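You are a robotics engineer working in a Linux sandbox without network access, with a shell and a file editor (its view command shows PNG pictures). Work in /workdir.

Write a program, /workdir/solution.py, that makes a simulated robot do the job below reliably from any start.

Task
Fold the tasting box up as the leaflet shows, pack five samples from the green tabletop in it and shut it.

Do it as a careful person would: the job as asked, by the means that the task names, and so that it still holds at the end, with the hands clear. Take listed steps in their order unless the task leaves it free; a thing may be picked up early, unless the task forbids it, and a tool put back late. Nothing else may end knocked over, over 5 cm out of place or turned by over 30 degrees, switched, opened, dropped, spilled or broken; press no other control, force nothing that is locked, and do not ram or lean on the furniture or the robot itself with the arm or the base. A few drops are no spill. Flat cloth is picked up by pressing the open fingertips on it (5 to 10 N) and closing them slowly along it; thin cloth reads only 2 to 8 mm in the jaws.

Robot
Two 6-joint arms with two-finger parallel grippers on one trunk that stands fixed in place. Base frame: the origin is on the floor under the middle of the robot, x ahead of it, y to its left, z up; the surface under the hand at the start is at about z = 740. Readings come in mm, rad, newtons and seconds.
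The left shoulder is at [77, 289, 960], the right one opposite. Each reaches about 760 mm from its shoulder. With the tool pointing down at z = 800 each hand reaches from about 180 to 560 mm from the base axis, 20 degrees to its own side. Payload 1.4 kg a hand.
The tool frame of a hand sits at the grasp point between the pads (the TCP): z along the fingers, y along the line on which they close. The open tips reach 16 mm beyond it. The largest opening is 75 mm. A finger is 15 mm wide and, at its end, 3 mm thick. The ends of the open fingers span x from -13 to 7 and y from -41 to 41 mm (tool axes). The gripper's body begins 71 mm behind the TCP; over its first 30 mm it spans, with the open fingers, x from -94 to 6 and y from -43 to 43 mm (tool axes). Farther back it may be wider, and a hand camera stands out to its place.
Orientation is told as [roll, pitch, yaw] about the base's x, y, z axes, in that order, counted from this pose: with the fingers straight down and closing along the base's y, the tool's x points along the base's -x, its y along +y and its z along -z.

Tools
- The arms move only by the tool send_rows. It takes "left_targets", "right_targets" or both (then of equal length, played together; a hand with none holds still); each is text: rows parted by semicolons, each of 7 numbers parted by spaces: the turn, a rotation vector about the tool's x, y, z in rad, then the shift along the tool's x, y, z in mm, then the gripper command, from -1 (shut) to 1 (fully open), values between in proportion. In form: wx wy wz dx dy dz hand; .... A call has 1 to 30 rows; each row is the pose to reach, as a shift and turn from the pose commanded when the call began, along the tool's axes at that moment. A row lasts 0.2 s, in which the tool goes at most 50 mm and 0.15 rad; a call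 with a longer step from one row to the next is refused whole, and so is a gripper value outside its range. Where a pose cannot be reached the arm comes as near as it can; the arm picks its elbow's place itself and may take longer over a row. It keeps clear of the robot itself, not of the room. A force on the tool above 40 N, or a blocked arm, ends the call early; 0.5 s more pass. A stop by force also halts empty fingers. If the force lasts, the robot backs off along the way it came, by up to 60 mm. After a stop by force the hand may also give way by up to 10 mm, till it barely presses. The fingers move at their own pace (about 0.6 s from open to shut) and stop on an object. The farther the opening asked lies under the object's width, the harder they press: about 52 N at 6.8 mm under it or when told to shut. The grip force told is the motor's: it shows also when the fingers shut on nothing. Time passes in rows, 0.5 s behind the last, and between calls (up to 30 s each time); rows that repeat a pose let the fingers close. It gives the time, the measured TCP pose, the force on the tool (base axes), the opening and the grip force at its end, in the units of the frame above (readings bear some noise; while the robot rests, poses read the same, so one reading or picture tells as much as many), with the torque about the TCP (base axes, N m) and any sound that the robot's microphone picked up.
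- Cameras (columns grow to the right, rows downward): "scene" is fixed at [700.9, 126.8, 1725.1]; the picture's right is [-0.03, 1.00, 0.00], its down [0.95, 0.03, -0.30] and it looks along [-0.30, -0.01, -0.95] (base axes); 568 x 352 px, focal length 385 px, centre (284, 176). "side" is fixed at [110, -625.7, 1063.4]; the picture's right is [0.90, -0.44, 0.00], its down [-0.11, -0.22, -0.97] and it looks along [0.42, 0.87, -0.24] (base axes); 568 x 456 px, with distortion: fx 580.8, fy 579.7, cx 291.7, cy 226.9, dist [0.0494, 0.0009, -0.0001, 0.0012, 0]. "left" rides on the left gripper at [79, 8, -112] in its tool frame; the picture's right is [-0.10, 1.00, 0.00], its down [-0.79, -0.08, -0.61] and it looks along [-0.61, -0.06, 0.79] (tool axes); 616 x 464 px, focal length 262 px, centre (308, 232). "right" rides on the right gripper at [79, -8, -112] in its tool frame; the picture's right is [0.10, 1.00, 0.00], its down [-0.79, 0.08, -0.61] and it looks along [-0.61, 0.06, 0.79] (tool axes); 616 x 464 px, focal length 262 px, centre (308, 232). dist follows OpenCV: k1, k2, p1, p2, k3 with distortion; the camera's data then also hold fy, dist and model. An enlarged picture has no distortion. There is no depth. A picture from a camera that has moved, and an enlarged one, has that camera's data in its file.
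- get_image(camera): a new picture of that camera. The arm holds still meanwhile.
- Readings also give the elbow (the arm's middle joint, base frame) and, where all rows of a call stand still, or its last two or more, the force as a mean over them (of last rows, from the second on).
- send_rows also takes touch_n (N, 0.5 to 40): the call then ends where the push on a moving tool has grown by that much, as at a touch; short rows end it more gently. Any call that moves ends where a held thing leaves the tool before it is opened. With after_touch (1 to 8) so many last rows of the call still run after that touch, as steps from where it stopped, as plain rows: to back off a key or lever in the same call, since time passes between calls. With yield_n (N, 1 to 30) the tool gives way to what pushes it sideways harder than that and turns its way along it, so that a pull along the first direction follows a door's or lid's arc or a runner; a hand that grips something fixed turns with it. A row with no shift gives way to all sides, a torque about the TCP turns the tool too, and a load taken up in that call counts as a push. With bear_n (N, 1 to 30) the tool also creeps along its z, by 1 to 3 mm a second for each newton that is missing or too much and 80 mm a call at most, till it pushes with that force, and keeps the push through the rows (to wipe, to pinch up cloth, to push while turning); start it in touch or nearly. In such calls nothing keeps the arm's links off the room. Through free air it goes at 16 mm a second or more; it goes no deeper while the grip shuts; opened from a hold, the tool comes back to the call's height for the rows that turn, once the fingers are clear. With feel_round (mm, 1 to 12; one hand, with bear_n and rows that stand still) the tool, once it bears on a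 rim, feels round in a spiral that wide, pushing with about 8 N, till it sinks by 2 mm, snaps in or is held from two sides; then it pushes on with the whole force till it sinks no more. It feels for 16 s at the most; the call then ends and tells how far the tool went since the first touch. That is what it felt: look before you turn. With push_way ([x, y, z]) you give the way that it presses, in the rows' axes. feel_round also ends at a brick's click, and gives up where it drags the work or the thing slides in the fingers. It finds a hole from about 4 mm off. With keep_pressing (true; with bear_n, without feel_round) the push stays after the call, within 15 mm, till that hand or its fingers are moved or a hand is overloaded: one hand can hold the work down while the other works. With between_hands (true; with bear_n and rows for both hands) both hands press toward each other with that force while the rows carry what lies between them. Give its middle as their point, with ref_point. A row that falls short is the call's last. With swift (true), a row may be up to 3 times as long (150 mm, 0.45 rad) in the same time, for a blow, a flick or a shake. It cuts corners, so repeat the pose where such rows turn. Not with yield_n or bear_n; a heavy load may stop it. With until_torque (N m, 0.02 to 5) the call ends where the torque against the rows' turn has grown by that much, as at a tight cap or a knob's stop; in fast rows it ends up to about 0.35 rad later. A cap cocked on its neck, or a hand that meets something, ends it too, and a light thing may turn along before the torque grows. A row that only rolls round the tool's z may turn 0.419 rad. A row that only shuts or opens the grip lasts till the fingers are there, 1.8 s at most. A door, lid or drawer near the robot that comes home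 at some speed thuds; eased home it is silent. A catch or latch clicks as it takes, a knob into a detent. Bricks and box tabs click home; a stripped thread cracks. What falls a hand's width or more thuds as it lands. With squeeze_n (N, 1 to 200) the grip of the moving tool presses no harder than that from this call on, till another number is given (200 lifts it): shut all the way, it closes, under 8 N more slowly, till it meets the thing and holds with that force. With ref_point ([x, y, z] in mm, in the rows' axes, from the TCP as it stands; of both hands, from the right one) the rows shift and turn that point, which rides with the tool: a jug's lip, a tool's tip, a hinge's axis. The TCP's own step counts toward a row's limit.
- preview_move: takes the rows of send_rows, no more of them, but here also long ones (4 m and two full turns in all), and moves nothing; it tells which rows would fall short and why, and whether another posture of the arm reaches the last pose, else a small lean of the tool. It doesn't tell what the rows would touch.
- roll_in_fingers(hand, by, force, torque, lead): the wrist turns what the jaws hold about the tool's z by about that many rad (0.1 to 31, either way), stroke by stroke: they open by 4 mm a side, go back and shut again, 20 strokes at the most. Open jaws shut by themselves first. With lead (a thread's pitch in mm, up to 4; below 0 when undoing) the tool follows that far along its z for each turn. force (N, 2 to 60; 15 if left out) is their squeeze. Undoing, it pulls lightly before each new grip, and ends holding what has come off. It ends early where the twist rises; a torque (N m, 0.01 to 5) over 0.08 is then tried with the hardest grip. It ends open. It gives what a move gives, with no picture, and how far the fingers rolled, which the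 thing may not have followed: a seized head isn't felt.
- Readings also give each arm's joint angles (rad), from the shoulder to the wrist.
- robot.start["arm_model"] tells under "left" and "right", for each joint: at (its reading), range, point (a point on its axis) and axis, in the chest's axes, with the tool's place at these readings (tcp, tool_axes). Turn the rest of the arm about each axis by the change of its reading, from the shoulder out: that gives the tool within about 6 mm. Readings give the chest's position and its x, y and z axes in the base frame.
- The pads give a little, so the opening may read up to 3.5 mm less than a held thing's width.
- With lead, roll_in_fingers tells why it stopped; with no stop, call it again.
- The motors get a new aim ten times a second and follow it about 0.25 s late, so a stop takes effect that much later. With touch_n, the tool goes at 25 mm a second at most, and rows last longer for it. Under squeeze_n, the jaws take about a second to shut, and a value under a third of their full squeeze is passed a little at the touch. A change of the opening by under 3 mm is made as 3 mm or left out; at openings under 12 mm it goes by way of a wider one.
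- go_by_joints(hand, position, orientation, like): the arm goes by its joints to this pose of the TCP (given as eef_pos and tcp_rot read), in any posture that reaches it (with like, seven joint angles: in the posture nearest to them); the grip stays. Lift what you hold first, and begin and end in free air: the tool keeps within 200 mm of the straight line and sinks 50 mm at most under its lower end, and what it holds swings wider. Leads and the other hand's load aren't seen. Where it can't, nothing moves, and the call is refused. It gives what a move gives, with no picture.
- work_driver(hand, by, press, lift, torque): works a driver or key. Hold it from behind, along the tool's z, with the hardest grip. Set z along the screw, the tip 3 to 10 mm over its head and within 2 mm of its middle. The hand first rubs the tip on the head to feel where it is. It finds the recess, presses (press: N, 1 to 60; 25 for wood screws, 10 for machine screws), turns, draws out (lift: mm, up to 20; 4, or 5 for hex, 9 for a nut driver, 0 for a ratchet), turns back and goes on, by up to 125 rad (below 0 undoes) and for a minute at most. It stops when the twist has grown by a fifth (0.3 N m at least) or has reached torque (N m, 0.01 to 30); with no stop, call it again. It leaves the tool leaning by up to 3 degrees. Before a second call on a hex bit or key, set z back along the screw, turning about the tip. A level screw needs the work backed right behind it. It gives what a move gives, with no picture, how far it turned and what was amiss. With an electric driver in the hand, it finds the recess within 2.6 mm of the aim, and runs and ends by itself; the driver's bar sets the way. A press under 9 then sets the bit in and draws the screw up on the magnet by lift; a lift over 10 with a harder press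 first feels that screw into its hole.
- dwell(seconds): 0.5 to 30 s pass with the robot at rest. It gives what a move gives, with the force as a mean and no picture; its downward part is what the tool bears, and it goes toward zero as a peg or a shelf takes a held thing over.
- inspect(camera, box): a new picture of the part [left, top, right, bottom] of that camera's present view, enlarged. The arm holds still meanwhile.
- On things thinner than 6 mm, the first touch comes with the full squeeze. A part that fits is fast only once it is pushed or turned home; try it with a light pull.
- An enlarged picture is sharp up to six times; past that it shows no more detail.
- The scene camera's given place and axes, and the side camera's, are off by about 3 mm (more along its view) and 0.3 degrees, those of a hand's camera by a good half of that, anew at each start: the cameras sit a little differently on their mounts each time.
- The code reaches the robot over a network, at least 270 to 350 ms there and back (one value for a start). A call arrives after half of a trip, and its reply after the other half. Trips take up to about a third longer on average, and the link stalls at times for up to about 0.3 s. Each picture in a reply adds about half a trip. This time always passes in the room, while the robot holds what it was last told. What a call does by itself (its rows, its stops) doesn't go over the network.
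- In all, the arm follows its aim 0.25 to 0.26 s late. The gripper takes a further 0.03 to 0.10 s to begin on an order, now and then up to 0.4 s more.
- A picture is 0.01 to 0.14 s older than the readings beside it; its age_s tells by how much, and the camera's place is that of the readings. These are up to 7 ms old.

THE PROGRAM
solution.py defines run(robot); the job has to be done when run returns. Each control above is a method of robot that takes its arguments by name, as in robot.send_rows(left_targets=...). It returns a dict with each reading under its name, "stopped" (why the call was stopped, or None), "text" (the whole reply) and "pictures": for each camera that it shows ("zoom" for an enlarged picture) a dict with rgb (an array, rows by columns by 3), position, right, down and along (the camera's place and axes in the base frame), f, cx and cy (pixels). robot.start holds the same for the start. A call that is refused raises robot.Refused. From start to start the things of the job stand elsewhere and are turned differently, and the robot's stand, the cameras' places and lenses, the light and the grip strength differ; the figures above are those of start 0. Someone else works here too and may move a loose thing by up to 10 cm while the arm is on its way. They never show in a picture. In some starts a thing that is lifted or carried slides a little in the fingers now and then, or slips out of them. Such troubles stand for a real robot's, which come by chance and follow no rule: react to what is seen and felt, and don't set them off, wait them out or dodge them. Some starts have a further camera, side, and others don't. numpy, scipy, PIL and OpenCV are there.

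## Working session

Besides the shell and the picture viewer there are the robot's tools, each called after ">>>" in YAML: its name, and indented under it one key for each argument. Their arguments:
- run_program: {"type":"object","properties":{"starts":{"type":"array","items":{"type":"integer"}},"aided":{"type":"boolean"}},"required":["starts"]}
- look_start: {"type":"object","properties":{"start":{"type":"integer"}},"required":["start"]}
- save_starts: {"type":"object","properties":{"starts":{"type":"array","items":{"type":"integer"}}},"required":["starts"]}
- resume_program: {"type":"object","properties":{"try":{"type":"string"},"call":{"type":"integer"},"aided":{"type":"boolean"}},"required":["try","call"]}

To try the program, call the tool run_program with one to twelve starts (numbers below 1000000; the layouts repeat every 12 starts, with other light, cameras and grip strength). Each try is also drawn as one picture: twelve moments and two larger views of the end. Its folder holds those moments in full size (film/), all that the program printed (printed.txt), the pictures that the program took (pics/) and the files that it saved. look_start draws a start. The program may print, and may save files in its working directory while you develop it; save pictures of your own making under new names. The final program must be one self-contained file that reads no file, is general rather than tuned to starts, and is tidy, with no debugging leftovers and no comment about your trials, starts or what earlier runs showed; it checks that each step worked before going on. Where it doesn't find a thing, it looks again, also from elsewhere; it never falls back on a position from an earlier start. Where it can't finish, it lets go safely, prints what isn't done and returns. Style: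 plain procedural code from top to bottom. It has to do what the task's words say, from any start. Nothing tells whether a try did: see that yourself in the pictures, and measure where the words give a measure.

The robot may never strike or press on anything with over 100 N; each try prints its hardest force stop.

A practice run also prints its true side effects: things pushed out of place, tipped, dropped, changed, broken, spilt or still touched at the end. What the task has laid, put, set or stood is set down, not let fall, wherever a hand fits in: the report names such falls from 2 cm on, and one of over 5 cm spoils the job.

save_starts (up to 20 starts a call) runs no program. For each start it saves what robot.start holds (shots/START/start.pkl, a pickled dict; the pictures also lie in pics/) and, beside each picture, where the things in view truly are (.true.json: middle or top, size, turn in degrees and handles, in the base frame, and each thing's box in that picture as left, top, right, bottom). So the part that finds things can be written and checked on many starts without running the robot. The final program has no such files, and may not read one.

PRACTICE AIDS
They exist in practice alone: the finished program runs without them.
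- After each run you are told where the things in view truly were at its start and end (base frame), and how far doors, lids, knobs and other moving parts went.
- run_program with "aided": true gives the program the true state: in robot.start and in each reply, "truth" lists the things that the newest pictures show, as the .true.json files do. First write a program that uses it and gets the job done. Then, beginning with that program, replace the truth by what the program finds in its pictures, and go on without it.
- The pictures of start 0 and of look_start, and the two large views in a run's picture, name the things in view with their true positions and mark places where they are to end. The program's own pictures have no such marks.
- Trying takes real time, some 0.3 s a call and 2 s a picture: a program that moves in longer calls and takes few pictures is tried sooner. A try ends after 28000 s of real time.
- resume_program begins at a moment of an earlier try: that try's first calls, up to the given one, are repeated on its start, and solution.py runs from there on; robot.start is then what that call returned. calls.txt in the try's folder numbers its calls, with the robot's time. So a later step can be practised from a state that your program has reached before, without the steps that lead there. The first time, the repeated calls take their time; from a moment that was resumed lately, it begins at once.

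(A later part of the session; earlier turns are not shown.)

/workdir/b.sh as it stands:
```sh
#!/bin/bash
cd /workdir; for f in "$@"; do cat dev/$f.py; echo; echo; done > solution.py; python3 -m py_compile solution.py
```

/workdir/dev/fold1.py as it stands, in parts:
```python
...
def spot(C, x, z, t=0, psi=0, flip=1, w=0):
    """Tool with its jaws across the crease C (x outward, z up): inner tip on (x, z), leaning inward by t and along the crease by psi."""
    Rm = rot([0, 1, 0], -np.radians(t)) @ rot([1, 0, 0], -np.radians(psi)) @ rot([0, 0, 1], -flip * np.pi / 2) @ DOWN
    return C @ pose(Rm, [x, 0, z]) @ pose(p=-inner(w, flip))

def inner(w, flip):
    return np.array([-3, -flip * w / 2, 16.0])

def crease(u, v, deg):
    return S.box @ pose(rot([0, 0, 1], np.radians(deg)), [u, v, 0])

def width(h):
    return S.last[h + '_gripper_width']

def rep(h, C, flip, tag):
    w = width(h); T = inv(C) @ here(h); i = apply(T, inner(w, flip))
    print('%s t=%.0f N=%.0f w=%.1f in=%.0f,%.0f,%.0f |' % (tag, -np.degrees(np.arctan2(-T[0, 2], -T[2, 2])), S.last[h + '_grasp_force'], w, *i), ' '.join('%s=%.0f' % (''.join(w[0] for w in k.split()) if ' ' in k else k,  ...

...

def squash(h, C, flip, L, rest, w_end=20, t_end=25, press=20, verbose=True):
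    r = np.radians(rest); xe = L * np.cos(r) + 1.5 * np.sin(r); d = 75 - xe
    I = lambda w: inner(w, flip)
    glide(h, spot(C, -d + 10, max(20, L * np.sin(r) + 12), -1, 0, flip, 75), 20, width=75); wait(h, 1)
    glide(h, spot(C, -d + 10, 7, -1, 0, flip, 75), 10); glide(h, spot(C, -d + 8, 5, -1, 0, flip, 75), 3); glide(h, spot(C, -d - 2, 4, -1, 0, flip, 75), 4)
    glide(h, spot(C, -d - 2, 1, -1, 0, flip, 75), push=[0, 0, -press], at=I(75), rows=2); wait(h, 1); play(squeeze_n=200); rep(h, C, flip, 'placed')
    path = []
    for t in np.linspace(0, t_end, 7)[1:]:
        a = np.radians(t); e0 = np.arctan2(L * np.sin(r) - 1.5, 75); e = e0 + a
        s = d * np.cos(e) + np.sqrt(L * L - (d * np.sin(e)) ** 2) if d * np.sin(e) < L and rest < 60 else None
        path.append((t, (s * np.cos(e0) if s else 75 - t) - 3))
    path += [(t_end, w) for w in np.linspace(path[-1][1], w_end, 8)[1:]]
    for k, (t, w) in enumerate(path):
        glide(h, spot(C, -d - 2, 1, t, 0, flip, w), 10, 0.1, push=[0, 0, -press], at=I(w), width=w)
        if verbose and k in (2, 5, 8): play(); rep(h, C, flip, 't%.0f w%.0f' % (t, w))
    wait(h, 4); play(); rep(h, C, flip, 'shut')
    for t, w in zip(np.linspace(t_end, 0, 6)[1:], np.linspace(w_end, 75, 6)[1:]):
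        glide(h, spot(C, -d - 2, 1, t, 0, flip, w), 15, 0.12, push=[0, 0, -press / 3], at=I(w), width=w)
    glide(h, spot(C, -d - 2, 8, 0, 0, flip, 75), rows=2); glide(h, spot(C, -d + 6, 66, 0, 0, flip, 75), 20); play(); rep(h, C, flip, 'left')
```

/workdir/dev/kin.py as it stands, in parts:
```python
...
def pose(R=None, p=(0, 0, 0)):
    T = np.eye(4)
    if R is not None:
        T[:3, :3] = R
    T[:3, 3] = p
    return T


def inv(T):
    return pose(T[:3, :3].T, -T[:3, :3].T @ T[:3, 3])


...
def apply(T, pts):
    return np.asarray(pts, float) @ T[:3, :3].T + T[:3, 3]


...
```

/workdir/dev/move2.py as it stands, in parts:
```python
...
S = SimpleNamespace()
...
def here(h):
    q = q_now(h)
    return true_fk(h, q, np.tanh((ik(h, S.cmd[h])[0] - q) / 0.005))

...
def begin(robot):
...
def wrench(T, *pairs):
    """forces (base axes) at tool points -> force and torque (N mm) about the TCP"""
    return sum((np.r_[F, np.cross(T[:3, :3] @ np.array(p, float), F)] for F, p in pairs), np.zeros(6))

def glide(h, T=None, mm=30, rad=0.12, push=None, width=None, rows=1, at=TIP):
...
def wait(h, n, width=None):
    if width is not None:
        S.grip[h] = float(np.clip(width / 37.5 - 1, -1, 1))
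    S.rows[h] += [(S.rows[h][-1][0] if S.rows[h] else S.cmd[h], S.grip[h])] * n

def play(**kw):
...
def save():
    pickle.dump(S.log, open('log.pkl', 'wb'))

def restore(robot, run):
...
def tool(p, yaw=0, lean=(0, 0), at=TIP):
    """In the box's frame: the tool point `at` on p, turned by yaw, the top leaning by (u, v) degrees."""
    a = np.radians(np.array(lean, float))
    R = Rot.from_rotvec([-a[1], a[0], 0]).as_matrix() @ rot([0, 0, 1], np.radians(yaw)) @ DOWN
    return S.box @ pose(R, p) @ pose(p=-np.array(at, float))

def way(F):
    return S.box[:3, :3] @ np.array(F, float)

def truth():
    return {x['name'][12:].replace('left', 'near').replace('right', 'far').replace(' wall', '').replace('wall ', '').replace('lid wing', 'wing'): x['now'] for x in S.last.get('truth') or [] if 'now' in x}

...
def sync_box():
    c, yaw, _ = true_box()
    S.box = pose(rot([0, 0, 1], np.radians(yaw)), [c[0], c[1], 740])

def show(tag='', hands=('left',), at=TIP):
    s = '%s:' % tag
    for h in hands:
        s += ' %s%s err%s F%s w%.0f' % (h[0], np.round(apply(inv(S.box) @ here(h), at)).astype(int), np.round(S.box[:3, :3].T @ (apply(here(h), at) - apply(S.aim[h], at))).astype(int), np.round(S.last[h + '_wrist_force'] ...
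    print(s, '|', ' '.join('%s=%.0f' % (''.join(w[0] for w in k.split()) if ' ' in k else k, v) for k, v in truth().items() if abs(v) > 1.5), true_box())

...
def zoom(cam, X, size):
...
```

>>> resume_program:
  try: "016_start0"
  call: 65
  aided: true

```text
start 0: the program ran to its end; ended at 176 s after 13 calls; force stops 0; side effects: none; picture: runs/026_start0/film.png
truly, at the start (base frame, mm): tasting box middle [419.0, 137.0, 741.0], turned 5.0 degrees; sample middle [547.0, -97.0, 751.0], turned -93.0 degrees; tasting box inside top [418.0, 139.0, 743.0], turned 5.0 degrees; sample middle [363.0, -113.0, 751.0], turned -84.0 degrees; sample middle [502.0, -109.0, 751.0], turned -87.0 degrees; sample middle [447.0, -107.0, 751.0], turned -86.0 degrees; sample middle [621.0, -152.0, 751.0], turned -75.0 degrees; tasting box left side middle [297.0, 127.0, 741.0], turned to -0.0 degrees (shut 90.0, open 0.0); tasting box left front ear middle [306.0, 24.0, 741.0], turned to -0.0 degrees (shut 90.0, open 0.0); tasting box left back ear middle [288.0, 228.0, 741.0], turned to 0.0 degrees (shut 90.0, open 0.0); tasting box front wall middle [427.0, 35.0, 741.0], turned to -0.0 degrees (shut 90.0, open 0.0); tasting box wall top middle [430.0, 6.0, 741.0], turned to 0.0 degrees (shut 90.0, open 0.0); tasting box back wall middle [410.0, 239.0, 741.0], turned to 0.0 degrees (shut 90.0, open 0.0); tasting box inner wall middle [432.0, -22.0, 741.0], turned to 0.0 degrees (shut 90.0, open 0.0); tasting box left lid wing middle [291.0, 329.0, 741.0], turned to 0.0 degrees (shut 90.0, open 0.0); tasting box right side middle [540.0, 147.0, 741.0], turned to -0.0 degrees (shut 90.0, open 0.0)
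truly, at the end (base frame, mm): tasting box middle [399.0, 131.0, 741.0], turned 0.0 degrees; sample middle [547.0, -97.0, 751.0], turned -93.0 degrees; tasting box inside top [399.0, 133.0, 743.0], turned 0.0 degrees; sample middle [363.0, -113.0, 751.0], turned -84.0 degrees; sample middle [502.0, -109.0, 751.0], turned -87.0 degrees; sample middle [447.0, -107.0, 751.0], turned -86.0 degrees; sample middle [621.0, -152.0, 751.0], turned -75.0 degrees; tasting box left side middle [278.0, 132.0, 747.0], turned to 11.2 degrees (shut 90.0, open 0.0); tasting box left back ear middle [278.0, 233.0, 747.0], turned to 0.4 degrees (shut 90.0, open 0.0); tasting box left front ear middle [278.0, 29.0, 747.0], turned to 0.3 degrees (shut 90.0, open 0.0); tasting box back wall middle [400.0, 234.0, 742.0], turned to 0.0 degrees (shut 90.0, open 0.0); tasting box front wall middle [399.0, 29.0, 742.0], turned to 0.1 degrees (shut 90.0, open 0.0); tasting box wall top middle [399.0, 0.0, 742.0], turned to -0.1 degrees (shut 90.0, open 0.0); tasting box inner wall middle [399.0, -28.0, 742.0], turned to -0.1 degrees (shut 90.0, open 0.0); tasting box left lid wing middle [288.0, 334.0, 742.0], turned to 0.1 degrees (shut 90.0, open 0.0); tasting box right side middle [501.0, 131.0, 767.0], turned to 77.8 degrees (shut 90.0, open 0.0)
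truly, parts that move: tasting box left side turns from 90 (shut) to 0 (open) degrees: -0 at the start, -0 to 28.9 on the way, 11.2 at the end; tasting box left front ear turns from 90 (shut) to 0 (open) degrees: -0 at the start, -0 to 0.3 on the way, 0.3 at the end; tasting box left back ear turns from 90 (shut) to 0 (open) degrees: 0 at the start, 0 to 0.4 on the way, 0.4 at the end; tasting box front wall turns from 90 (shut) to 0 (open) degrees: -0 at the start, -0 to 0.2 on the way, 0.1 at the end; tasting box wall top turns from 90 (shut) to 0 (open) degrees: 0 at the start, -0.1 to 0 on the way, -0.1 at the end; tasting box back wall turns from 90 (shut) to 0 (open) degrees: 0 at the start, 0 to 0.1 on the way, 0 at the end; tasting box inner wall turns from 90 (shut) to 0 (open) degrees: 0 at the start, -0.1 to 0 on the way, -0.1 at the end; tasting box left lid wing turns from 90 (shut) to 0 (open) degrees: 0 at the start, 0 to 0.1 on the way, 0.1 at the end
restored at 148.8 148.8
placed t=0 N=0 w=74.8 in=-21,2,0 | ns=11 fs=78 ([405.0, 134.0, 741.0], 0.0, 0)
t12 w70 t=13 N=0 w=71.0 in=-23,2,1 | ns=11 fs=78 ([405.0, 134.0, 741.0], 0.0, 0)
t25 w67 t=25 N=0 w=67.0 in=-23,2,1 | ns=11 fs=78 ([405.0, 134.0, 741.0], 0.0, 0)
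t25 w47 t=26 N=0 w=45.8 in=-22,3,1 | ns=11 fs=78 ([404.0, 133.0, 741.0], 0.0, 0)
shut t=26 N=0 w=18.8 in=-21,3,0 | ns=11 fs=78 ([402.0, 132.0, 741.0], 0.0, 0)
left t=-1 N=0 w=74.8 in=-25,4,68 | ns=11 fs=78 ([402.0, 133.0, 741.0], 0.0, 0)
placed t=0 N=0 w=74.5 in=-20,1,0 | ns=11 fs=78 ([402.0, 133.0, 741.0], 0.0, 0)
t12 w70 t=13 N=0 w=71.0 in=-21,0,1 | ns=11 fs=78 ([402.0, 133.0, 741.0], 0.0, 0)
t25 w67 t=26 N=0 w=67.0 in=-22,1,1 | ns=11 fs=78 ([402.0, 132.0, 741.0], 0.0, 0)
t25 w47 t=26 N=0 w=45.5 in=-20,1,1 | ns=11 fs=78 ([401.0, 132.0, 741.0], 0.0, 0)
shut t=26 N=0 w=18.5 in=-19,2,1 | ns=11 fs=78 ([399.0, 131.0, 741.0], 0.0, 0)
left t=-1 N=0 w=75.0 in=-25,3,65 | ns=11 fs=78 ([399.0, 131.0, 741.0], 0.0, 0)
```

```bash
cd /workdir && python3 - <<'E'
s=open('/workdir/dev/fold1.py').read()
s=s[:s.index('def squash')]+'''def squash(h, C, flip, L, rest, w_end=20, t_end=25, press=20, verbose=True):
    r = np.radians(rest); xe = L * np.cos(r) + 1.5 * np.sin(r); d = 75 - xe - (7 if rest < 40 else 3)
    I = lambda w: inner(w, flip)
    out = 0 if rest < 40 else 7
    glide(h, spot(C, -d + out, max(20, L * np.sin(r) + 12), -2, 0, flip, 75), 20, width=75); wait(h, 1)
    glide(h, spot(C, -d + out, 10, -2, 0, flip, 75), 10); wait(h, 1); glide(h, spot(C, -d, 9, -2, 0, flip, 75), 4); wait(h, 1)
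    T = spot(C, -d, 3, -2, 0, flip, 75); glide(h, T, 3); glide(h, push=wrench(T, ([0, 0, -4], I(75)), ([0, 0, -3], inner(75, -flip)))); wait(h, 1); play(); rep(h, C, flip, 'down')
    w = 68
    if rest < 40:
        T = spot(C, -d, 0, -2, 0, flip, w); glide(h, T, 3, push=wrench(T, ([0, 0, -18], I(w)), ([0, 0, -5], inner(w, -flip))), width=0); wait(h, 6); play(squeeze_n=14); rep(h, C, flip, 'squeeze')
        w = width(h)
        if w > 50: d = w - xe
    else:
        glide(h, push=[0, 0, -press], at=I(75), rows=2); w = 75
    x = apply(inv(C) @ here(h), I(w))[0] if rest < 40 else -d
    path = []
    e0 = np.arctan2(L * np.sin(r) - 1.5, w)
    for t in np.linspace(0, t_end, 7)[1:]:
        e = e0 + np.radians(t)
        path.append((t, (d * np.cos(e) + np.sqrt(L * L - (d * np.sin(e)) ** 2)) * np.cos(e0) - 1.5 if rest < 40 and w > 50 else w - (w - w_end) * t / t_end * 0.4))
    path += [(t_end, k) for k in np.linspace(path[-1][1], w_end, 8)[1:]]
    for k, (t, w) in enumerate(path):
        glide(h, spot(C, x, 1, t, 0, flip, w), 10, 0.1, push=[0, 0, -press], at=I(w), width=w)
        if verbose and k in (2, 5, 8): play(squeeze_n=200); rep(h, C, flip, 't%.0f w%.0f' % (t, w))
    wait(h, 4); play(squeeze_n=200); rep(h, C, flip, 'shut')
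    for t, w in zip(np.linspace(t_end, 0, 6)[1:], np.linspace(w_end, 75, 6)[1:]):
        glide(h, spot(C, x, 1, t, 0, flip, w), 15, 0.12, push=[0, 0, -press / 3], at=I(w), width=w)
    glide(h, spot(C, x, 8, 0, 0, flip, 75), rows=2); glide(h, spot(C, x + 6, 66, 0, 0, flip, 75), 20); play(); rep(h, C, flip, 'left')
'''
open('/workdir/dev/fold1.py','w').write(s)
E
./b.sh kin move2 fold1 exp_c; W0=67 RHO=11 T0=016:148.8 python3 dev/dry.py 0 405 134 | grep -v '|'
```

```text
restored at 148.8 148.8
time 180.69999999999993 calls 15
```

>>> resume_program:
  try: "016_start0"
  call: 65
  aided: true

```text
start 0: the program ran to its end; ended at 180 s after 15 calls; force stops 1, the hardest at 40 N; side effects: tasting box left side is still touched; tasting box does not stay where it was left; picture: runs/027_start0/film.png
truly, at the start (base frame, mm): tasting box middle [419.0, 137.0, 741.0], turned 5.0 degrees; sample middle [547.0, -97.0, 751.0], turned -93.0 degrees; tasting box inside top [418.0, 139.0, 743.0], turned 5.0 degrees; sample middle [363.0, -113.0, 751.0], turned -84.0 degrees; sample middle [502.0, -109.0, 751.0], turned -87.0 degrees; sample middle [447.0, -107.0, 751.0], turned -86.0 degrees; sample middle [621.0, -152.0, 751.0], turned -75.0 degrees; tasting box left side middle [297.0, 127.0, 741.0], turned to -0.0 degrees (shut 90.0, open 0.0); tasting box left front ear middle [306.0, 24.0, 741.0], turned to -0.0 degrees (shut 90.0, open 0.0); tasting box left back ear middle [288.0, 228.0, 741.0], turned to 0.0 degrees (shut 90.0, open 0.0); tasting box front wall middle [427.0, 35.0, 741.0], turned to -0.0 degrees (shut 90.0, open 0.0); tasting box wall top middle [430.0, 6.0, 741.0], turned to 0.0 degrees (shut 90.0, open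 0.0); tasting box back wall middle [410.0, 239.0, 741.0], turned to 0.0 degrees (shut 90.0, open 0.0); tasting box inner wall middle [432.0, -22.0, 741.0], turned to 0.0 degrees (shut 90.0, open 0.0); tasting box left lid wing middle [291.0, 329.0, 741.0], turned to 0.0 degrees (shut 90.0, open 0.0); tasting box right side middle [540.0, 147.0, 741.0], turned to -0.0 degrees (shut 90.0, open 0.0)
truly, at the end (base frame, mm): tasting box middle [430.0, 134.0, 751.0], turned 3.0 degrees; sample middle [547.0, -97.0, 751.0], turned -93.0 degrees; tasting box inside top [430.0, 135.0, 753.0], turned 3.0 degrees; sample middle [363.0, -113.0, 751.0], turned -84.0 degrees; sample middle [502.0, -109.0, 751.0], turned -87.0 degrees; sample middle [447.0, -107.0, 751.0], turned -86.0 degrees; sample middle [621.0, -152.0, 751.0], turned -75.0 degrees; tasting box left side middle [309.0, 128.0, 742.0], turned to 6.2 degrees (shut 90.0, open 0.0); tasting box left back ear middle [304.0, 229.0, 742.0], turned to 1.2 degrees (shut 90.0, open 0.0); tasting box left front ear middle [314.0, 25.0, 742.0], turned to 0.9 degrees (shut 90.0, open 0.0); tasting box back wall middle [425.0, 236.0, 752.0], turned to 1.4 degrees (shut 90.0, open 0.0); tasting box front wall middle [435.0, 31.0, 752.0], turned to 1.1 degrees (shut 90.0, open 0.0); tasting box wall top middle [437.0, 3.0, 752.0], turned to -0.1 degrees (shut 90.0, open 0.0); tasting box inner wall middle [438.0, -26.0, 753.0], turned to -0.1 degrees (shut 90.0, open 0.0); tasting box left lid wing middle [310.0, 330.0, 744.0], turned to 1.6 degrees (shut 90.0, open 0.0); tasting box right side middle [529.0, 138.0, 787.0], turned to 77.0 degrees (shut 90.0, open 0.0)
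truly, parts that move: tasting box left side turns from 90 (shut) to 0 (open) degrees: -0 at the start, -0 to 46.2 on the way, 6.2 at the end; tasting box left front ear turns from 90 (shut) to 0 (open) degrees: -0 at the start, -0 to 1.2 on the way, 0.9 at the end; tasting box left back ear turns from 90 (shut) to 0 (open) degrees: 0 at the start, 0 to 1.4 on the way, 1.2 at the end; tasting box front wall turns from 90 (shut) to 0 (open) degrees: -0 at the start, -0 to 1.1 on the way, 1.1 at the end; tasting box wall top turns from 90 (shut) to 0 (open) degrees: 0 at the start, -0.1 to 0 on the way, -0.1 at the end; tasting box back wall turns from 90 (shut) to 0 (open) degrees: 0 at the start, 0 to 1.5 on the way, 1.4 at the end; tasting box inner wall turns from 90 (shut) to 0 (open) degrees: 0 at the start, -0.1 to 0 on the way, -0.1 at the end; tasting box left lid wing turns from 90 (shut) to 0 (open) degrees: 0 at the start, 0 to 1.6 on the way, 1.6 at the end
restored at 148.8 148.8
down t=-1 N=0 w=74.8 in=-13,-3,1 | ns=11 fs=78 ([405.0, 134.0, 741.0], 0.0, 0)
squeeze t=-2 N=15 w=60.5 in=-11,-3,0 | ns=11 fs=78 ([404.0, 133.0, 741.0], 0.0, 0)
t12 w58 t=12 N=8 w=59.2 in=-12,-3,1 | ns=28 fs=78 ([404.0, 133.0, 741.0], 0.0, 0)
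t25 w57 t=24 N=0 w=57.5 in=-13,-3,1 | ns=44 fs=78 ([404.0, 133.0, 741.0], 0.0, 0)
t25 w41 t=27 N=16 w=44.8 in=-5,-2,2 | ns=36 fs=78 ([410.0, 133.0, 741.0], 1.0, 0)
shut t=29 N=36 w=27.0 in=6,-3,14 | ns=44 fs=78 ([411.0, 133.0, 741.0], 1.0, 0)
left t=-1 N=0 w=75.0 in=-10,2,68 | ns=13 fs=77 ([418.0, 133.0, 742.0], 2.0, 0)
down t=-1 N=0 w=74.8 in=-11,-3,2 | ns=13 fs=77 ([418.0, 133.0, 741.0], 2.0, 0)
squeeze t=-1 N=13 w=58.5 in=-9,-2,-0 | ns=13 fs=77 ([417.0, 133.0, 741.0], 2.0, 0)
t12 w56 t=12 N=7 w=57.2 in=-10,-2,1 | ns=30 fs=77 ([417.0, 133.0, 741.0], 2.0, 0)
t25 w55 t=24 N=0 w=55.8 in=-11,-2,0 | ns=44 fs=77 ([417.0, 133.0, 741.0], 2.0, 0)
t25 w40 t=26 N=15 w=42.8 in=-2,-1,3 | ns=38 fs=77 ([422.0, 134.0, 741.0], 2.0, 0)
shut t=29 N=30 w=26.2 in=7,-1,15 | ns=46 fs=77 ([423.0, 134.0, 741.0], 2.0, 0)
STOP stopped in row 2 (left hand): the force on the tool passed its limit at 40 N (the readings are from after the stop); the commanded pose is now the measured one
left t=29 N=0 w=35.0 in=-0,-1,2 | ns=6 nw=2 fs=77 ([430.0, 134.0, 752.0], 3.0, 6)
```

```bash
cd /workdir
python3 - <<'E'
s=open('/workdir/dev/fold1.py').read()
s=s[:s.index('def squash')]+'''def bite2(h, C, flip, L, rest, leans, press=22, gap=7, dmax=30):
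    r = np.radians(rest); xe = L * np.cos(r) + 1.5 * np.sin(r); d = min(dmax, 75 - xe - gap); w = d + xe + gap
    I = lambda w: inner(w, flip)
    glide(h, spot(C, -d, max(14, L * np.sin(r) + 12), -2, 0, flip, w), 15, width=w); glide(h, spot(C, -d, 12, -2, 0, flip, w), 10); wait(h, 2)
    T = spot(C, -d, 3, -2, 0, flip, w); glide(h, T, 3); glide(h, push=wrench(T, ([0, 0, -4], I(w)), ([0, 0, -3], inner(w, -flip)))); wait(h, 1); play(); rep(h, C, flip, 'down')
    w -= gap
    T = spot(C, -d, 0, -2, 0, flip, w); glide(h, T, 3, push=wrench(T, ([0, 0, -18], I(w)), ([0, 0, -5], inner(w, -flip))), width=0); wait(h, 6); play(squeeze_n=14); rep(h, C, flip, 'squeeze')
    x = apply(inv(C) @ here(h), I(width(h)))[0]
    for t in leans:
        w = width(h) - 2; k = np.radians(max(0, t - 20) * 0.7); P = np.interp(t, [20, 50], [press, 12])
        glide(h, spot(C, x, 0, t, 0, flip, w), 10, 0.05, push=C[:3, :3] @ [P * np.sin(k), 0, -P * np.cos(k)], at=I(w)); ok = play(); rep(h, C, flip, 't%d' % t)
        if not ok or S.last[h + '_grasp_force'] < 2 or width(h) < 30: break
    w = width(h)
    wait(h, 2, min(75, w + 14))
    glide(h, spot(C, x, 3, t, 0, flip, min(75, w + 14)), rows=2, at=I(w)); glide(h, spot(C, x, 8, 0, 0, flip, 75), 8, 0.12, width=75); play(); rep(h, C, flip, 'open')

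def squash(h, C, flip, L, rest, w_end=20, t_end=25, press=20, verbose=True):
    r = np.radians(rest); xe = L * np.cos(r) + 1.5 * np.sin(r); d = min(L + 4, 75 - xe)
    I = lambda w: inner(w, flip)
    glide(h, spot(C, -d + 9, L + 14, 0, 0, flip, 75), 20, width=75); wait(h, 1)
    glide(h, spot(C, -d + 9, 14, 0, 0, flip, 75), 10); glide(h, spot(C, -d - 2, 11, 0, 0, flip, 75), 4); wait(h, 1)
    glide(h, spot(C, -d - 2, 3, 0, 0, flip, 75), 3); glide(h, push=[0, 0, -press], at=I(75), rows=2); wait(h, 1); play(); rep(h, C, flip, 'placed')
    x = apply(inv(C) @ here(h), I(75))[0]
    for k, (t, w) in enumerate(zip([2, 4, 7, 11, 15, 19, 22, t_end, t_end, t_end, t_end], np.linspace(75, w_end, 12)[1:])):
        glide(h, spot(C, x, 1, t, 0, flip, w), 10, 0.1, push=[0, 0, -press], at=I(w), width=w)
        if verbose and k in (3, 7): play(squeeze_n=200); rep(h, C, flip, 't%.0f w%.0f' % (t, w))
    wait(h, 4); play(squeeze_n=200); rep(h, C, flip, 'shut')
    for t, w in zip(np.linspace(t_end, 0, 6)[1:], np.linspace(w_end, 75, 6)[1:]):
        glide(h, spot(C, x, 1, t, 0, flip, w), 15, 0.12, push=[0, 0, -press / 3], at=I(w), width=w)
    glide(h, spot(C, x, 8, 0, 0, flip, 75), rows=2); glide(h, spot(C, x + 6, 66, 0, 0, flip, 75), 20); play(); rep(h, C, flip, 'left')
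'''
open('/workdir/dev/fold1.py','w').write(s)
E
cat > dev/exp_c.py <<'E'
def run(robot):
    begin(robot); restore(robot, '016'); sync_box()
    try:
        for k in range(5):
            rest = truth()['near side']; C = crease(-96.5, 0, 180)
            if rest > 85: break
            if rest < 35: bite2(L, C, -1, 51, rest, (14, 27, 38))
            else: squash(L, C, -1, 51, rest)
            sync_box()
        zoom('side', [0, -60, 40], 300)
    finally:
        save()
E
./b.sh kin move2 fold1 exp_c; W0=67 RHO=11 T0=016:148.8 python3 dev/dry.py 0 405 134 | grep -v '|';  W0=67 RHO=45 T0=016:148.8 python3 dev/dry.py 0 405 134 | grep -v '|'
```

```text
restored at 148.8 148.8
time 197.40000000000006 calls 21
restored at 148.8 148.8
time 219.25000000000006 calls 26
```

>>> resume_program:
  try: "016_start0"
  call: 65
  aided: true

```text
start 0: the program ran to its end; ended at 219 s after 27 calls; force stops 0; side effects: none; picture: runs/028_start0/film.png
truly, at the start (base frame, mm): tasting box middle [419.0, 137.0, 741.0], turned 5.0 degrees; sample middle [547.0, -97.0, 751.0], turned -93.0 degrees; tasting box inside top [418.0, 139.0, 743.0], turned 5.0 degrees; sample middle [363.0, -113.0, 751.0], turned -84.0 degrees; sample middle [502.0, -109.0, 751.0], turned -87.0 degrees; sample middle [447.0, -107.0, 751.0], turned -86.0 degrees; sample middle [621.0, -152.0, 751.0], turned -75.0 degrees; tasting box left side middle [297.0, 127.0, 741.0], turned to -0.0 degrees (shut 90.0, open 0.0); tasting box left front ear middle [306.0, 24.0, 741.0], turned to -0.0 degrees (shut 90.0, open 0.0); tasting box left back ear middle [288.0, 228.0, 741.0], turned to 0.0 degrees (shut 90.0, open 0.0); tasting box front wall middle [427.0, 35.0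, 741.0], turned to -0.0 degrees (shut 90.0, open 0.0); tasting box wall top middle [430.0, 6.0, 741.0], turned to 0.0 degrees (shut 90.0, open 0.0); tasting box back wall middle [410.0, 239.0, 741.0], turned to 0.0 degrees (shut 90.0, open 0.0); tasting box inner wall middle [432.0, -22.0, 741.0], turned to 0.0 degrees (shut 90.0, open 0.0); tasting box left lid wing middle [291.0, 329.0, 741.0], turned to 0.0 degrees (shut 90.0, open 0.0); tasting box right side middle [540.0, 147.0, 741.0], turned to -0.0 degrees (shut 90.0, open 0.0)
truly, at the end (base frame, mm): tasting box middle [415.0, 135.0, 741.0], turned 1.0 degrees; sample middle [547.0, -97.0, 751.0], turned -93.0 degrees; tasting box inside top [415.0, 137.0, 743.0], turned 1.0 degrees; sample middle [363.0, -113.0, 751.0], turned -84.0 degrees; sample middle [502.0, -109.0, 751.0], turned -87.0 degrees; sample middle [447.0, -107.0, 751.0], turned -86.0 degrees; sample middle [621.0, -152.0, 751.0], turned -75.0 degrees; tasting box left side middle [312.0, 133.0, 766.0], turned to 75.0 degrees (shut 90.0, open 0.0); tasting box left back ear middle [309.0, 235.0, 766.0], turned to -1.2 degrees (shut 90.0, open 0.0); tasting box left front ear middle [314.0, 30.0, 766.0], turned to -1.2 degrees (shut 90.0, open 0.0); tasting box back wall middle [413.0, 238.0, 741.0], turned to 0.0 degrees (shut 90.0, open 0.0); tasting box front wall middle [418.0, 33.0, 742.0], turned to 0.3 degrees (shut 90.0, open 0.0); tasting box wall top middle [419.0, 4.0, 742.0], turned to -0.1 degrees (shut 90.0, open 0.0); tasting box inner wall middle [419.0, -24.0, 742.0], turned to -0.1 degrees (shut 90.0, open 0.0); tasting box right side middle [517.0, 138.0, 767.0], turned to 77.4 degrees (shut 90.0, open 0.0); tasting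 box left lid wing middle [299.0, 335.0, 742.0], turned to 0.1 degrees (shut 90.0, open 0.0)
truly, parts that move: tasting box left side turns from 90 (shut) to 0 (open) degrees: -0 at the start, -0 to 135.5 on the way, 75 at the end; tasting box left front ear turns from 90 (shut) to 0 (open) degrees: -0 at the start, -2.3 to 0.3 on the way, -1.2 at the end; tasting box left back ear turns from 90 (shut) to 0 (open) degrees: 0 at the start, -2.3 to 0.4 on the way, -1.2 at the end; tasting box front wall turns from 90 (shut) to 0 (open) degrees: -0 at the start, -0 to 0.4 on the way, 0.3 at the end; tasting box wall top turns from 90 (shut) to 0 (open) degrees: 0 at the start, -0.1 to 0 on the way, -0.1 at the end; tasting box back wall turns from 90 (shut) to 0 (open) degrees: 0 at the start, 0 to 0.2 on the way, 0 at the end; tasting box inner wall turns from 90 (shut) to 0 (open) degrees: 0 at the start, -0.1 to 0 on the way, -0.1 at the end; tasting box left lid wing turns from 90 (shut) to 0 (open) degrees: 0 at the start, 0 to 0.1 on the way, 0.1 at the end
restored at 148.8 148.8
down t=-1 N=0 w=74.8 in=-14,-4,2 | ns=11 fs=78 ([405.0, 134.0, 741.0], 0.0, 0)
squeeze t=-1 N=15 w=60.5 in=-11,-3,0 | ns=12 fs=78 ([404.0, 133.0, 741.0], 0.0, 0)
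t14 t=14 N=9 w=58.0 in=-11,-3,1 | ns=30 fs=78 ([404.0, 133.0, 741.0], 0.0, 0)
t27 t=28 N=12 w=46.2 in=-1,-4,2 | ns=42 fs=78 ([405.0, 133.0, 741.0], 0.0, 0)
t38 t=40 N=12 w=46.0 in=-2,-3,2 | ns=54 fs=78 ([405.0, 133.0, 741.0], 0.0, 0)
open t=3 N=0 w=75.0 in=0,-7,6 | ns=21 ([406.0, 134.0, 742.0], 0.0, 0)
down t=-1 N=0 w=74.8 in=-14,-3,2 | ns=21 fs=78 ([406.0, 134.0, 741.0], 0.0, 0)
squeeze t=-2 N=14 w=59.0 in=-12,-3,0 | ns=21 fs=78 ([405.0, 134.0, 741.0], 0.0, 0)
t14 t=14 N=8 w=56.5 in=-13,-2,0 | ns=42 fs=78 ([405.0, 134.0, 741.0], 0.0, 0)
t27 t=28 N=10 w=44.8 in=-1,-3,1 | ns=53 fs=78 ([405.0, 134.0, 741.0], 0.0, 0)
t38 t=40 N=13 w=43.8 in=-1,-3,1 | ns=66 fs=78 ([405.0, 134.0, 741.0], 0.0, 0)
open t=3 N=0 w=75.0 in=-1,-8,6 | ns=32 ([405.0, 134.0, 741.0], 0.0, 0)
down t=-1 N=0 w=74.8 in=-19,-3,2 | ns=32 fs=78 ([405.0, 134.0, 741.0], 0.0, 0)
squeeze t=-4 N=10 w=31.2 in=-15,-1,0 | ns=67 fs=78 ([404.0, 134.0, 741.0], 0.0, 0)
t14 t=12 N=10 w=16.2 in=-16,-2,0 | ns=102 fs=78 ([404.0, 134.0, 741.0], 0.0, 0)
open t=2 N=0 w=75.0 in=-8,-5,7 | ns=50 fs=78 ([409.0, 135.0, 741.0], 1.0, 0)
placed t=1 N=0 w=75.0 in=-38,1,-0 | ns=50 fs=78 ([409.0, 135.0, 741.0], 1.0, 0)
t11 w55 t=10 N=0 w=55.0 in=-38,3,1 | ns=78 fs=78 ([408.0, 134.0, 741.0], 1.0, 0)
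t25 w35 t=24 N=0 w=34.5 in=-38,3,0 | ns=113 fs=78 ([408.0, 134.0, 741.0], 1.0, 0)
shut t=26 N=4 w=21.0 in=-32,4,1 | ns=120 fs=78 ([414.0, 135.0, 741.0], 1.0, 0)
left t=-1 N=0 w=75.0 in=-35,4,66 | ns=64 fs=78 ([414.0, 135.0, 741.0], 1.0, 0)
placed t=1 N=0 w=75.0 in=-49,0,-0 | ns=64 fs=78 ([414.0, 135.0, 741.0], 1.0, 0)
t11 w55 t=10 N=0 w=55.0 in=-50,1,1 | ns=92 fs=78 ([413.0, 135.0, 741.0], 1.0, 0)
t25 w35 t=25 N=0 w=34.8 in=-47,1,-0 | ns=132 fs=77 ([414.0, 135.0, 741.0], 1.0, 0)
shut t=28 N=3 w=20.2 in=-32,1,0 | ns=136 nbe=-2 nfe=-2 fs=77 ([414.0, 135.0, 741.0], 1.0, 0)
left t=-1 N=0 w=74.5 in=-47,4,65 | ns=75 fs=77 ([415.0, 135.0, 741.0], 1.0, 0)
```

```bash
cd /workdir
python3 - <<'E'
s=open('/workdir/dev/fold1.py').read()
s=s.replace("press=20, verbose=True):","press=20, verbose=True, dwell=0):").replace("    wait(h, 4); play(squeeze_n=200); rep(h, C, flip, 'shut')\n","    wait(h, 4); play(squeeze_n=200); rep(h, C, flip, 'shut')\n    if dwell: S.robot.dwell(seconds=dwell)\n")
open('/workdir/dev/fold1.py','w').write(s)
E
cat > dev/exp_c.py <<'E'
def run(robot):
    begin(robot); restore(robot, '028'); sync_box()
    try:
        for k in (10, 30):
            squash(L, crease(-96.5, 0, 180), -1, 51, truth()['near side'], w_end=30, verbose=False, dwell=k); sync_box()
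        robot.dwell(seconds=20); wait(L, 1); play(); show()
    finally:
        save()
E
./b.sh kin move2 fold1 exp_c; tail -3 runs/028_start0/calls.txt; W0=67 RHO=75 T0=028:219 python3 dev/dry.py 0 405 134 | grep -v '|'
```

```text
90 214.9 s send_rows
91 217.9 s send_rows
92 218.3 s inspect
restored at 217.9 217.9
time 244.35 calls 10
```

>>> resume_program:
  try: "028_start0"
  call: 91
  aided: true

```text
start 0: the program ran to its end; ended at 305 s after 10 calls; force stops 0; side effects: none; picture: runs/029_start0/film.png
truly, at the start (base frame, mm): tasting box middle [419.0, 137.0, 741.0], turned 5.0 degrees; sample middle [547.0, -97.0, 751.0], turned -93.0 degrees; tasting box inside top [418.0, 139.0, 743.0], turned 5.0 degrees; sample middle [363.0, -113.0, 751.0], turned -84.0 degrees; sample middle [502.0, -109.0, 751.0], turned -87.0 degrees; sample middle [447.0, -107.0, 751.0], turned -86.0 degrees; sample middle [621.0, -152.0, 751.0], turned -75.0 degrees; tasting box left side middle [297.0, 127.0, 741.0], turned to -0.0 degrees (shut 90.0, open 0.0); tasting box left front ear middle [306.0, 24.0, 741.0], turned to -0.0 degrees (shut 90.0, open 0.0); tasting box left back ear middle [288.0, 228.0, 741.0], turned to 0.0 degrees (shut 90.0, open 0.0); tasting box front wall middle [427.0, 35.0, 741.0], turned to -0.0 degrees (shut 90.0, open 0.0); tasting box wall top middle [430.0, 6.0, 741.0], turned to 0.0 degrees (shut 90.0, open 0.0); tasting box back wall middle [410.0, 239.0, 741.0], turned to 0.0 degrees (shut 90.0, open 0.0); tasting box inner wall middle [432.0, -22.0, 741.0], turned to 0.0 degrees (shut 90.0, open 0.0); tasting box left lid wing middle [291.0, 329.0, 741.0], turned to 0.0 degrees (shut 90.0, open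 0.0); tasting box right side middle [540.0, 147.0, 741.0], turned to -0.0 degrees (shut 90.0, open 0.0)
truly, at the end (base frame, mm): tasting box middle [414.0, 135.0, 741.0], turned 1.0 degrees; sample middle [547.0, -97.0, 751.0], turned -93.0 degrees; tasting box inside top [414.0, 137.0, 743.0], turned 1.0 degrees; sample middle [363.0, -113.0, 751.0], turned -84.0 degrees; sample middle [502.0, -109.0, 751.0], turned -87.0 degrees; sample middle [447.0, -107.0, 751.0], turned -86.0 degrees; sample middle [621.0, -152.0, 751.0], turned -75.0 degrees; tasting box left side middle [314.0, 132.0, 767.0], turned to 80.9 degrees (shut 90.0, open 0.0); tasting box left front ear middle [316.0, 30.0, 767.0], turned to -0.7 degrees (shut 90.0, open 0.0); tasting box left back ear middle [311.0, 234.0, 767.0], turned to -0.7 degrees (shut 90.0, open 0.0); tasting box front wall middle [417.0, 33.0, 742.0], turned to 0.3 degrees (shut 90.0, open 0.0); tasting box back wall middle [412.0, 237.0, 742.0], turned to 0.0 degrees (shut 90.0, open 0.0); tasting box wall top middle [417.0, 4.0, 742.0], turned to -0.1 degrees (shut 90.0, open 0.0); tasting box right side middle [516.0, 138.0, 767.0], turned to 77.3 degrees (shut 90.0, open 0.0); tasting box inner wall middle [418.0, -25.0, 742.0], turned to -0.1 degrees (shut 90.0, open 0.0); tasting box right front ear middle [519.0, 35.0, 766.0], turned to -1.0 degrees (shut 90.0, open 0.0)
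truly, parts that move: tasting box left side turns from 90 (shut) to 0 (open) degrees: -0 at the start, -0 to 136.8 on the way, 80.9 at the end; tasting box left front ear turns from 90 (shut) to 0 (open) degrees: -0 at the start, -4.7 to 0.3 on the way, -0.7 at the end; tasting box left back ear turns from 90 (shut) to 0 (open) degrees: 0 at the start, -4.6 to 0.4 on the way, -0.7 at the end; tasting box front wall turns from 90 (shut) to 0 (open) degrees: -0 at the start, -0 to 0.4 on the way, 0.3 at the end; tasting box wall top turns from 90 (shut) to 0 (open) degrees: 0 at the start, -0.1 to 0 on the way, -0.1 at the end; tasting box back wall turns from 90 (shut) to 0 (open) degrees: 0 at the start, 0 to 0.2 on the way, 0 at the end; tasting box inner wall turns from 90 (shut) to 0 (open) degrees: 0 at the start, -0.1 to 0 on the way, -0.1 at the end; tasting box left lid wing turns from 90 (shut) to 0 (open) degrees: 0 at the start, 0 to 0.1 on the way, 0.1 at the end
restored at 217.9 217.9
placed t=1 N=0 w=74.5 in=-51,0,-1 | ns=75 fs=77 ([415.0, 135.0, 741.0], 1.0, 0)
shut t=26 N=4 w=31.0 in=-46,2,0 | ns=137 nbe=-5 nfe=-5 fs=77 ([415.0, 135.0, 741.0], 1.0, 0)
left t=-1 N=0 w=75.0 in=-49,1,65 | ns=81 fs=77 ([415.0, 135.0, 741.0], 1.0, 0)
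placed t=1 N=0 w=75.0 in=-51,0,-0 | ns=81 fs=77 ([415.0, 135.0, 741.0], 1.0, 0)
shut t=26 N=4 w=30.8 in=-45,2,0 | ns=137 nbe=-4 nfe=-4 fs=77 ([414.0, 135.0, 741.0], 1.0, 0)
left t=-1 N=0 w=75.0 in=-53,3,66 | ns=81 fs=77 ([414.0, 135.0, 741.0], 1.0, 0)
: l[-83  -3  68] err[ 5 -3  2] F[ 1  0 -2] w75 | ns=81 fs=77 ([414.0, 135.0, 741.0], 1.0, 0)
```

```bash
cd /workdir
cat > dev/exp_c.py <<'E'
def lead(w): return np.array([-3, w / 2, 16.0])
def trail(w): return np.array([-3, -w / 2, 16.0])
def run(robot):
    begin(robot); restore(robot, '021'); sync_box()
    try:
        T = inv(S.box) @ tool([-96.5, 42, 14], -90, (0, 18))
        glide(L, pose(p=way([-6, 0, 60])) @ S.box @ T, 45, 0.14, width=50); wait(L, 1); glide(L, pose(p=way([-6, 0, 0])) @ S.box @ T, 15); glide(L, S.box @ T, rows=3, width=0); wait(L, 3); play(squeeze_n=200); show('pinched', (L,))
        glide(L, pose(p=[0, 0, 8]) @ S.box @ T, 12)
        S.box = pose(p=[405, 150, 740])
        glide(L, pose(p=[0, 0, 8]) @ S.box @ T, 12); glide(L, pose(p=[24, 0, 100]) @ S.box @ T, 15); wait(L, 2)
        w = 75
        J = lambda v, z, u=35: tool([u, v, z], 0, (0, -45), trail(w))
        glide(R, J(-270, 70, 5), 30, width=w); glide(R, J(-255, 34, 5), 20); play(); show('lifted', (L, R))
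        glide(R, J(-165, 32, 5), 12); wait(R, 1); play()
        glide(L, S.box @ T, rows=12); glide(R, J(-150, 32), rows=12); glide(L, push=[0, 0, -15], rows=2); play(); show('lowered', (L, R))
        for f in (45, 60, 75, 90):
            a = np.radians(f); n = np.array([0, np.sin(a), np.cos(a)]); d = np.array([0, -np.cos(a), np.sin(a)])
            p = np.array([0, -76.5, 1.5]) + 72 * d - 1.5 * n
            glide(R, J(p[1], p[2]), 8, push=way(3 * n), at=trail(w))
        wait(R, 2); play(); show('f%d' % f, (R,), trail(w))
        glide(R, J(-120, 62), 12); glide(R, J(-185, 55), 15); glide(R, J(-225, 75), 15); wait(R, 2); play(); sync_box(); show('off', (L,))
        U = 20
        glide(R, tool([U, -185, 62], 0, (-15, -32), lead(56)), 20, width=56); play(); show('ready', (L, R))
        for v, z, ln, w, F in ((-158, 56, -32, 56, (0, 0)), (-135, 68, -30, 56, (1, 1)), (-108, 80, -28, 56, (1.5, 0.5)), (-82, 86, -25, 56, (3, 0)), (-62, 84, -22, 56, (3, -2)), (-47, 74, -16, 56, (2, -5)),
                            (-42, 60, -8, 56, (0, -7)), (-42, 45, 0, 44, (-1, -7)), (-45, 30, 0, 35, (0, -7)), (-51, 18, 0, 28, (0, -5)), (-58, 12, 0, 21, (0, -3))):
            glide(R, tool([U, v, z], 0, (-15, ln), lead(w)), 7, push=way([0, *F]), width=w, at=lead(w))
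            if v > -100: wait(R, 1); play(); show('%d,%d' % (v, z), (R,), lead(w))
            if z in (60, 18): zoom('side', [0, -60, 40], 300)
        glide(R, tool([U, -73, 12], 0, (-15, 0)), 3, width=0); wait(R, 4); play(); show('shut N=%.0f' % S.last['right_grasp_force'], (R,))
        wait(R, 3, 30); glide(R, tool([U - 15, -73, 75], 0, (-15, 0)), 15); glide(R, tool([U, -150, 120], 0, (-15, -10)), 30); play(); show('off', (R,))
        zoom('side', [0, -60, 40], 300)
    finally:
        save()
E
./b.sh kin move2 fold1 exp_c; T0=021:264 python3 dev/dry.py 0 400 160 | grep -v '|'
```

```text
restored at 264.1 264.1
!!! call 13 hands 25 body height 59
!!! call 14 hands 25 body height 59
!!! call 18 hands 15 body height 59
time 306.24999999999983 calls 20
```

```bash
cd /workdir && sed -i 's/U = 20/U = 35/; s/(-15, /(-13, /g' dev/exp_c.py && ./b.sh kin move2 fold1 exp_c; T0=021:264 python3 dev/dry.py 0 400 155 | grep -v '|'
```

```text
restored at 264.1 264.1
time 306.24999999999983 calls 20
```

>>> resume_program:
  try: "021_start0"
  call: 94
  aided: true

```text
start 0: the program crashed; ended at 297 s after 12 calls; force stops 0; side effects: tasting box inner is still touched; tasting box left side is still touched; picture: runs/030_start0/film.png
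truly, at the start (base frame, mm): tasting box middle [419.0, 137.0, 741.0], turned 5.0 degrees; sample middle [547.0, -97.0, 751.0], turned -93.0 degrees; tasting box inside top [418.0, 139.0, 743.0], turned 5.0 degrees; sample middle [363.0, -113.0, 751.0], turned -84.0 degrees; sample middle [502.0, -109.0, 751.0], turned -87.0 degrees; sample middle [447.0, -107.0, 751.0], turned -86.0 degrees; sample middle [621.0, -152.0, 751.0], turned -75.0 degrees; tasting box left side middle [297.0, 127.0, 741.0], turned to -0.0 degrees (shut 90.0, open 0.0); tasting box left front ear middle [306.0, 24.0, 741.0], turned to -0.0 degrees (shut 90.0, open 0.0); tasting box left back ear middle [288.0, 228.0, 741.0], turned to 0.0 degrees (shut 90.0, open 0.0); tasting box front wall middle [427.0, 35.0, 741.0], turned to -0.0 degrees (shut 90.0, open 0.0); tasting box wall top middle [430.0, 6.0, 741.0], turned to 0.0 degrees (shut 90.0, open 0.0); tasting box back wall middle [410.0, 239.0, 741.0], turned to 0.0 degrees (shut 90.0, open 0.0); tasting box inner wall middle [432.0, -22.0, 741.0], turned to 0.0 degrees (shut 90.0, open 0.0); tasting box left lid wing middle [291.0, 329.0, 741.0], turned to 0.0 degrees (shut 90.0, open 0.0); tasting box right side middle [540.0, 147.0, 741.0], turned to -0.0 degrees (shut 90.0, open 0.0)
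truly, at the end (base frame, mm): tasting box middle [405.0, 156.0, 741.0], turned 4.0 degrees; sample middle [547.0, -97.0, 751.0], turned -93.0 degrees; tasting box inside top [405.0, 157.0, 743.0], turned 4.0 degrees; sample middle [363.0, -113.0, 751.0], turned -84.0 degrees; sample middle [502.0, -109.0, 751.0], turned -87.0 degrees; sample middle [447.0, -107.0, 751.0], turned -86.0 degrees; sample middle [621.0, -152.0, 751.0], turned -75.0 degrees; tasting box wall top middle [409.0, 83.0, 794.0], turned to 69.6 degrees (shut 90.0, open 0.0); tasting box left back ear middle [332.0, 230.0, 767.0], turned to 79.2 degrees (shut 90.0, open 0.0); tasting box inner wall middle [408.0, 111.0, 798.0], turned to 13.3 degrees (shut 90.0, open 0.0); tasting box left side middle [309.0, 150.0, 767.0], turned to 89.7 degrees (shut 90.0, open 0.0); tasting box front wall middle [410.0, 80.0, 767.0], turned to 90.5 degrees (shut 90.0, open 0.0); tasting box right front ear middle [481.0, 97.0, 770.0], turned to 109.6 degrees (shut 90.0, open 0.0); tasting box right side middle [504.0, 162.0, 767.0], turned to 83.8 degrees (shut 90.0, open 0.0); tasting box left front ear middle [342.0, 79.0, 767.0], turned to 90.0 degrees (shut 90.0, open 0.0); tasting box back wall middle [399.0, 258.0, 741.0], turned to 0.2 degrees (shut 90.0, open 0.0)
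truly, parts that move: tasting box left side turns from 90 (shut) to 0 (open) degrees: -0 at the start, -0 to 91.1 on the way, 89.7 at the end; tasting box left front ear turns from 90 (shut) to 0 (open) degrees: -0 at the start, -0 to 90.2 on the way, 90 at the end; tasting box left back ear turns from 90 (shut) to 0 (open) degrees: 0 at the start, 0 to 79.3 on the way, 79.2 at the end; tasting box front wall turns from 90 (shut) to 0 (open) degrees: -0 at the start, -0.1 to 90.6 on the way, 90.5 at the end; tasting box wall top turns from 90 (shut) to 0 (open) degrees: 0 at the start, 0 to 69.6 on the way, 69.6 at the end; tasting box back wall turns from 90 (shut) to 0 (open) degrees: 0 at the start, 0 to 0.5 on the way, 0.2 at the end; tasting box inner wall turns from 90 (shut) to 0 (open) degrees: 0 at the start, 0 to 13.3 on the way, 13.3 at the end; tasting box left lid wing turns from 90 (shut) to 0 (open) degrees: 0 at the start, 0 to 0.1 on the way, 0.1 at the end
restored at 264.1 264.1
pinched: l[-100   40   16] err[-3 -2  2] F[-5 -1  3] w2 | nbe=79 ns=90 nfe=79 fbe=74 ([385.0, 177.0, 742.0], 2.0, 0)
lifted: l[-75  40 116] err[-2 -2  2] F[ 0 -1 -4] w2 r[   3 -232   55] err[-2 -4 -6] F[ 2 -1  3] w74 | nbe=79 ns=64 nfe=79 ffe=75 ([416.0, 145.0, 801.0], 0.0, 26)
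lowered: l[-98  43  16] err[-1  1  2] F[ 2  1 19] w2 r[  30 -129   50] err[-5 -6 -9] F[-10  -5   1] w75 | nbe=79 inner=6 ns=90 top=7 front=12 ffe=75 nfe=79 ([404.0, 155.0, 742.0], 3.0, 0)
f90: r[ 33 -77  74] err[-2  1  1] F[-11  -9   0] w75 | nbe=79 inner=4 ns=90 top=5 front=80 ffe=86 nfe=89 fs=74 ([405.0, 156.0, 741.0], 4.0, 0)
off: l[-95  43  15] err[-1  1  1] F[ 0  2 21] w2 | nbe=79 ns=90 nfe=86 front=38 ffe=76 ([405.0, 156.0, 741.0], 4.0, 0)
ready: l[-95  43  15] err[-1  1  1] F[ 1  1 19] w2 r[  27 -206   50] err[-10   3   3] F[2 0 2] w56 | nbe=79 ns=90 nfe=86 front=38 ffe=76 ([405.0, 156.0, 741.0], 4.0, 0)
-82,86: r[ 39 -76  92] err[4 6 6] F[-8 -8  1] w56 | nbe=79 ns=90 inner=3 top=4 ffe=89 front=88 nfe=90 fs=72 ([405.0, 156.0, 742.0], 4.0, 0)
-62,84: r[ 38 -62  89] err[3 0 5] F[ -9 -11   2] w56 | nbe=79 inner=10 ns=90 top=13 ffe=93 front=91 nfe=90 fs=72 ([405.0, 156.0, 741.0], 4.0, 0)
-47,74: r[ 39 -46  76] err[4 1 2] F[ -9 -10   4] w56 | nbe=79 top=43 inner=13 ns=90 ffe=103 front=90 nfe=90 fs=74 ([405.0, 156.0, 741.0], 4.0, 0)
-42,60: r[ 39 -40  60] err[4 2 0] F[-8 -7  5] w56 | top=69 nbe=79 inner=13 ns=90 front=90 ffe=110 fs=84 nfe=90 ([405.0, 156.0, 741.0], 4.0, 0)
Traceback (most recent call last):
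  File "solution.py", line 415, in run
    glide(R, tool([U, v, z], 0, (-13, ln), lead(w)), 7, push=way([0, *F]), width=w, at=lead(w))
    ~~~~~^^^^^^^^^^^^^^^^^^^^^^^^^^^^^^^^^^^^^^^^^^^^^^^^^^^^^^^^^^^^^^^^^^^^^^^^^^^^^^^^^^^^^^
  File "solution.py", line 170, in glide
    assert m > 0, (h, q, m)
           ^^^^^
AssertionError: ('right', array([0.78396056, 1.40339072, 0.24017101, 1.32232047, 1.69023111,
       0.7630736 ]), np.float64(-0.17556261506344412))
```

```bash
cd /workdir && tail -2 runs/030_start0/calls.txt; cat > dev/exp_c.py <<'E'
def lead(w): return np.array([-3, w / 2, 16.0])
def trail(w): return np.array([-3, -w / 2, 16.0])
def run(robot):
    begin(robot); restore(robot, '030'); sync_box()
    try:
        U = 35
        for v, z, ln, w, F in ((-42, 52, -5, 50, (-1, -7)), (-42, 45, -2, 44, (-1, -7)), (-45, 30, 0, 35, (0, -7)), (-51, 18, 0, 28, (0, -5)), (-58, 12, 0, 21, (0, -3))):
            glide(R, tool([U, v, z], 0, (-21, ln), lead(w)), 7, push=way([0, *F]), width=w, at=lead(w))
            wait(R, 1); play(); show('%d,%d' % (v, z), (R,), lead(w))
            if z in (45, 18): zoom('side', [0, -60, 40], 300)
        glide(R, tool([U, -73, 12], 0, (-21, 0)), 3, width=0); wait(R, 4); play(); show('shut N=%.0f' % S.last['right_grasp_force'], (R,))
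        wait(R, 3, 30); glide(R, tool([U - 15, -73, 75], 0, (-21, 0)), 15); glide(R, tool([U, -150, 120], 0, (-21, -10)), 30); play(); show('off', (R,))
        zoom('side', [0, -60, 40], 300)
    finally:
        save()
E
./b.sh kin move2 fold1 exp_c; T0=030:297 python3 dev/dry.py 0 | grep -v '|'
```

```text
105 296.1 s send_rows
106 296.4 s inspect
restored at 296.1 296.1
time 309.34999999999997 calls 10
```

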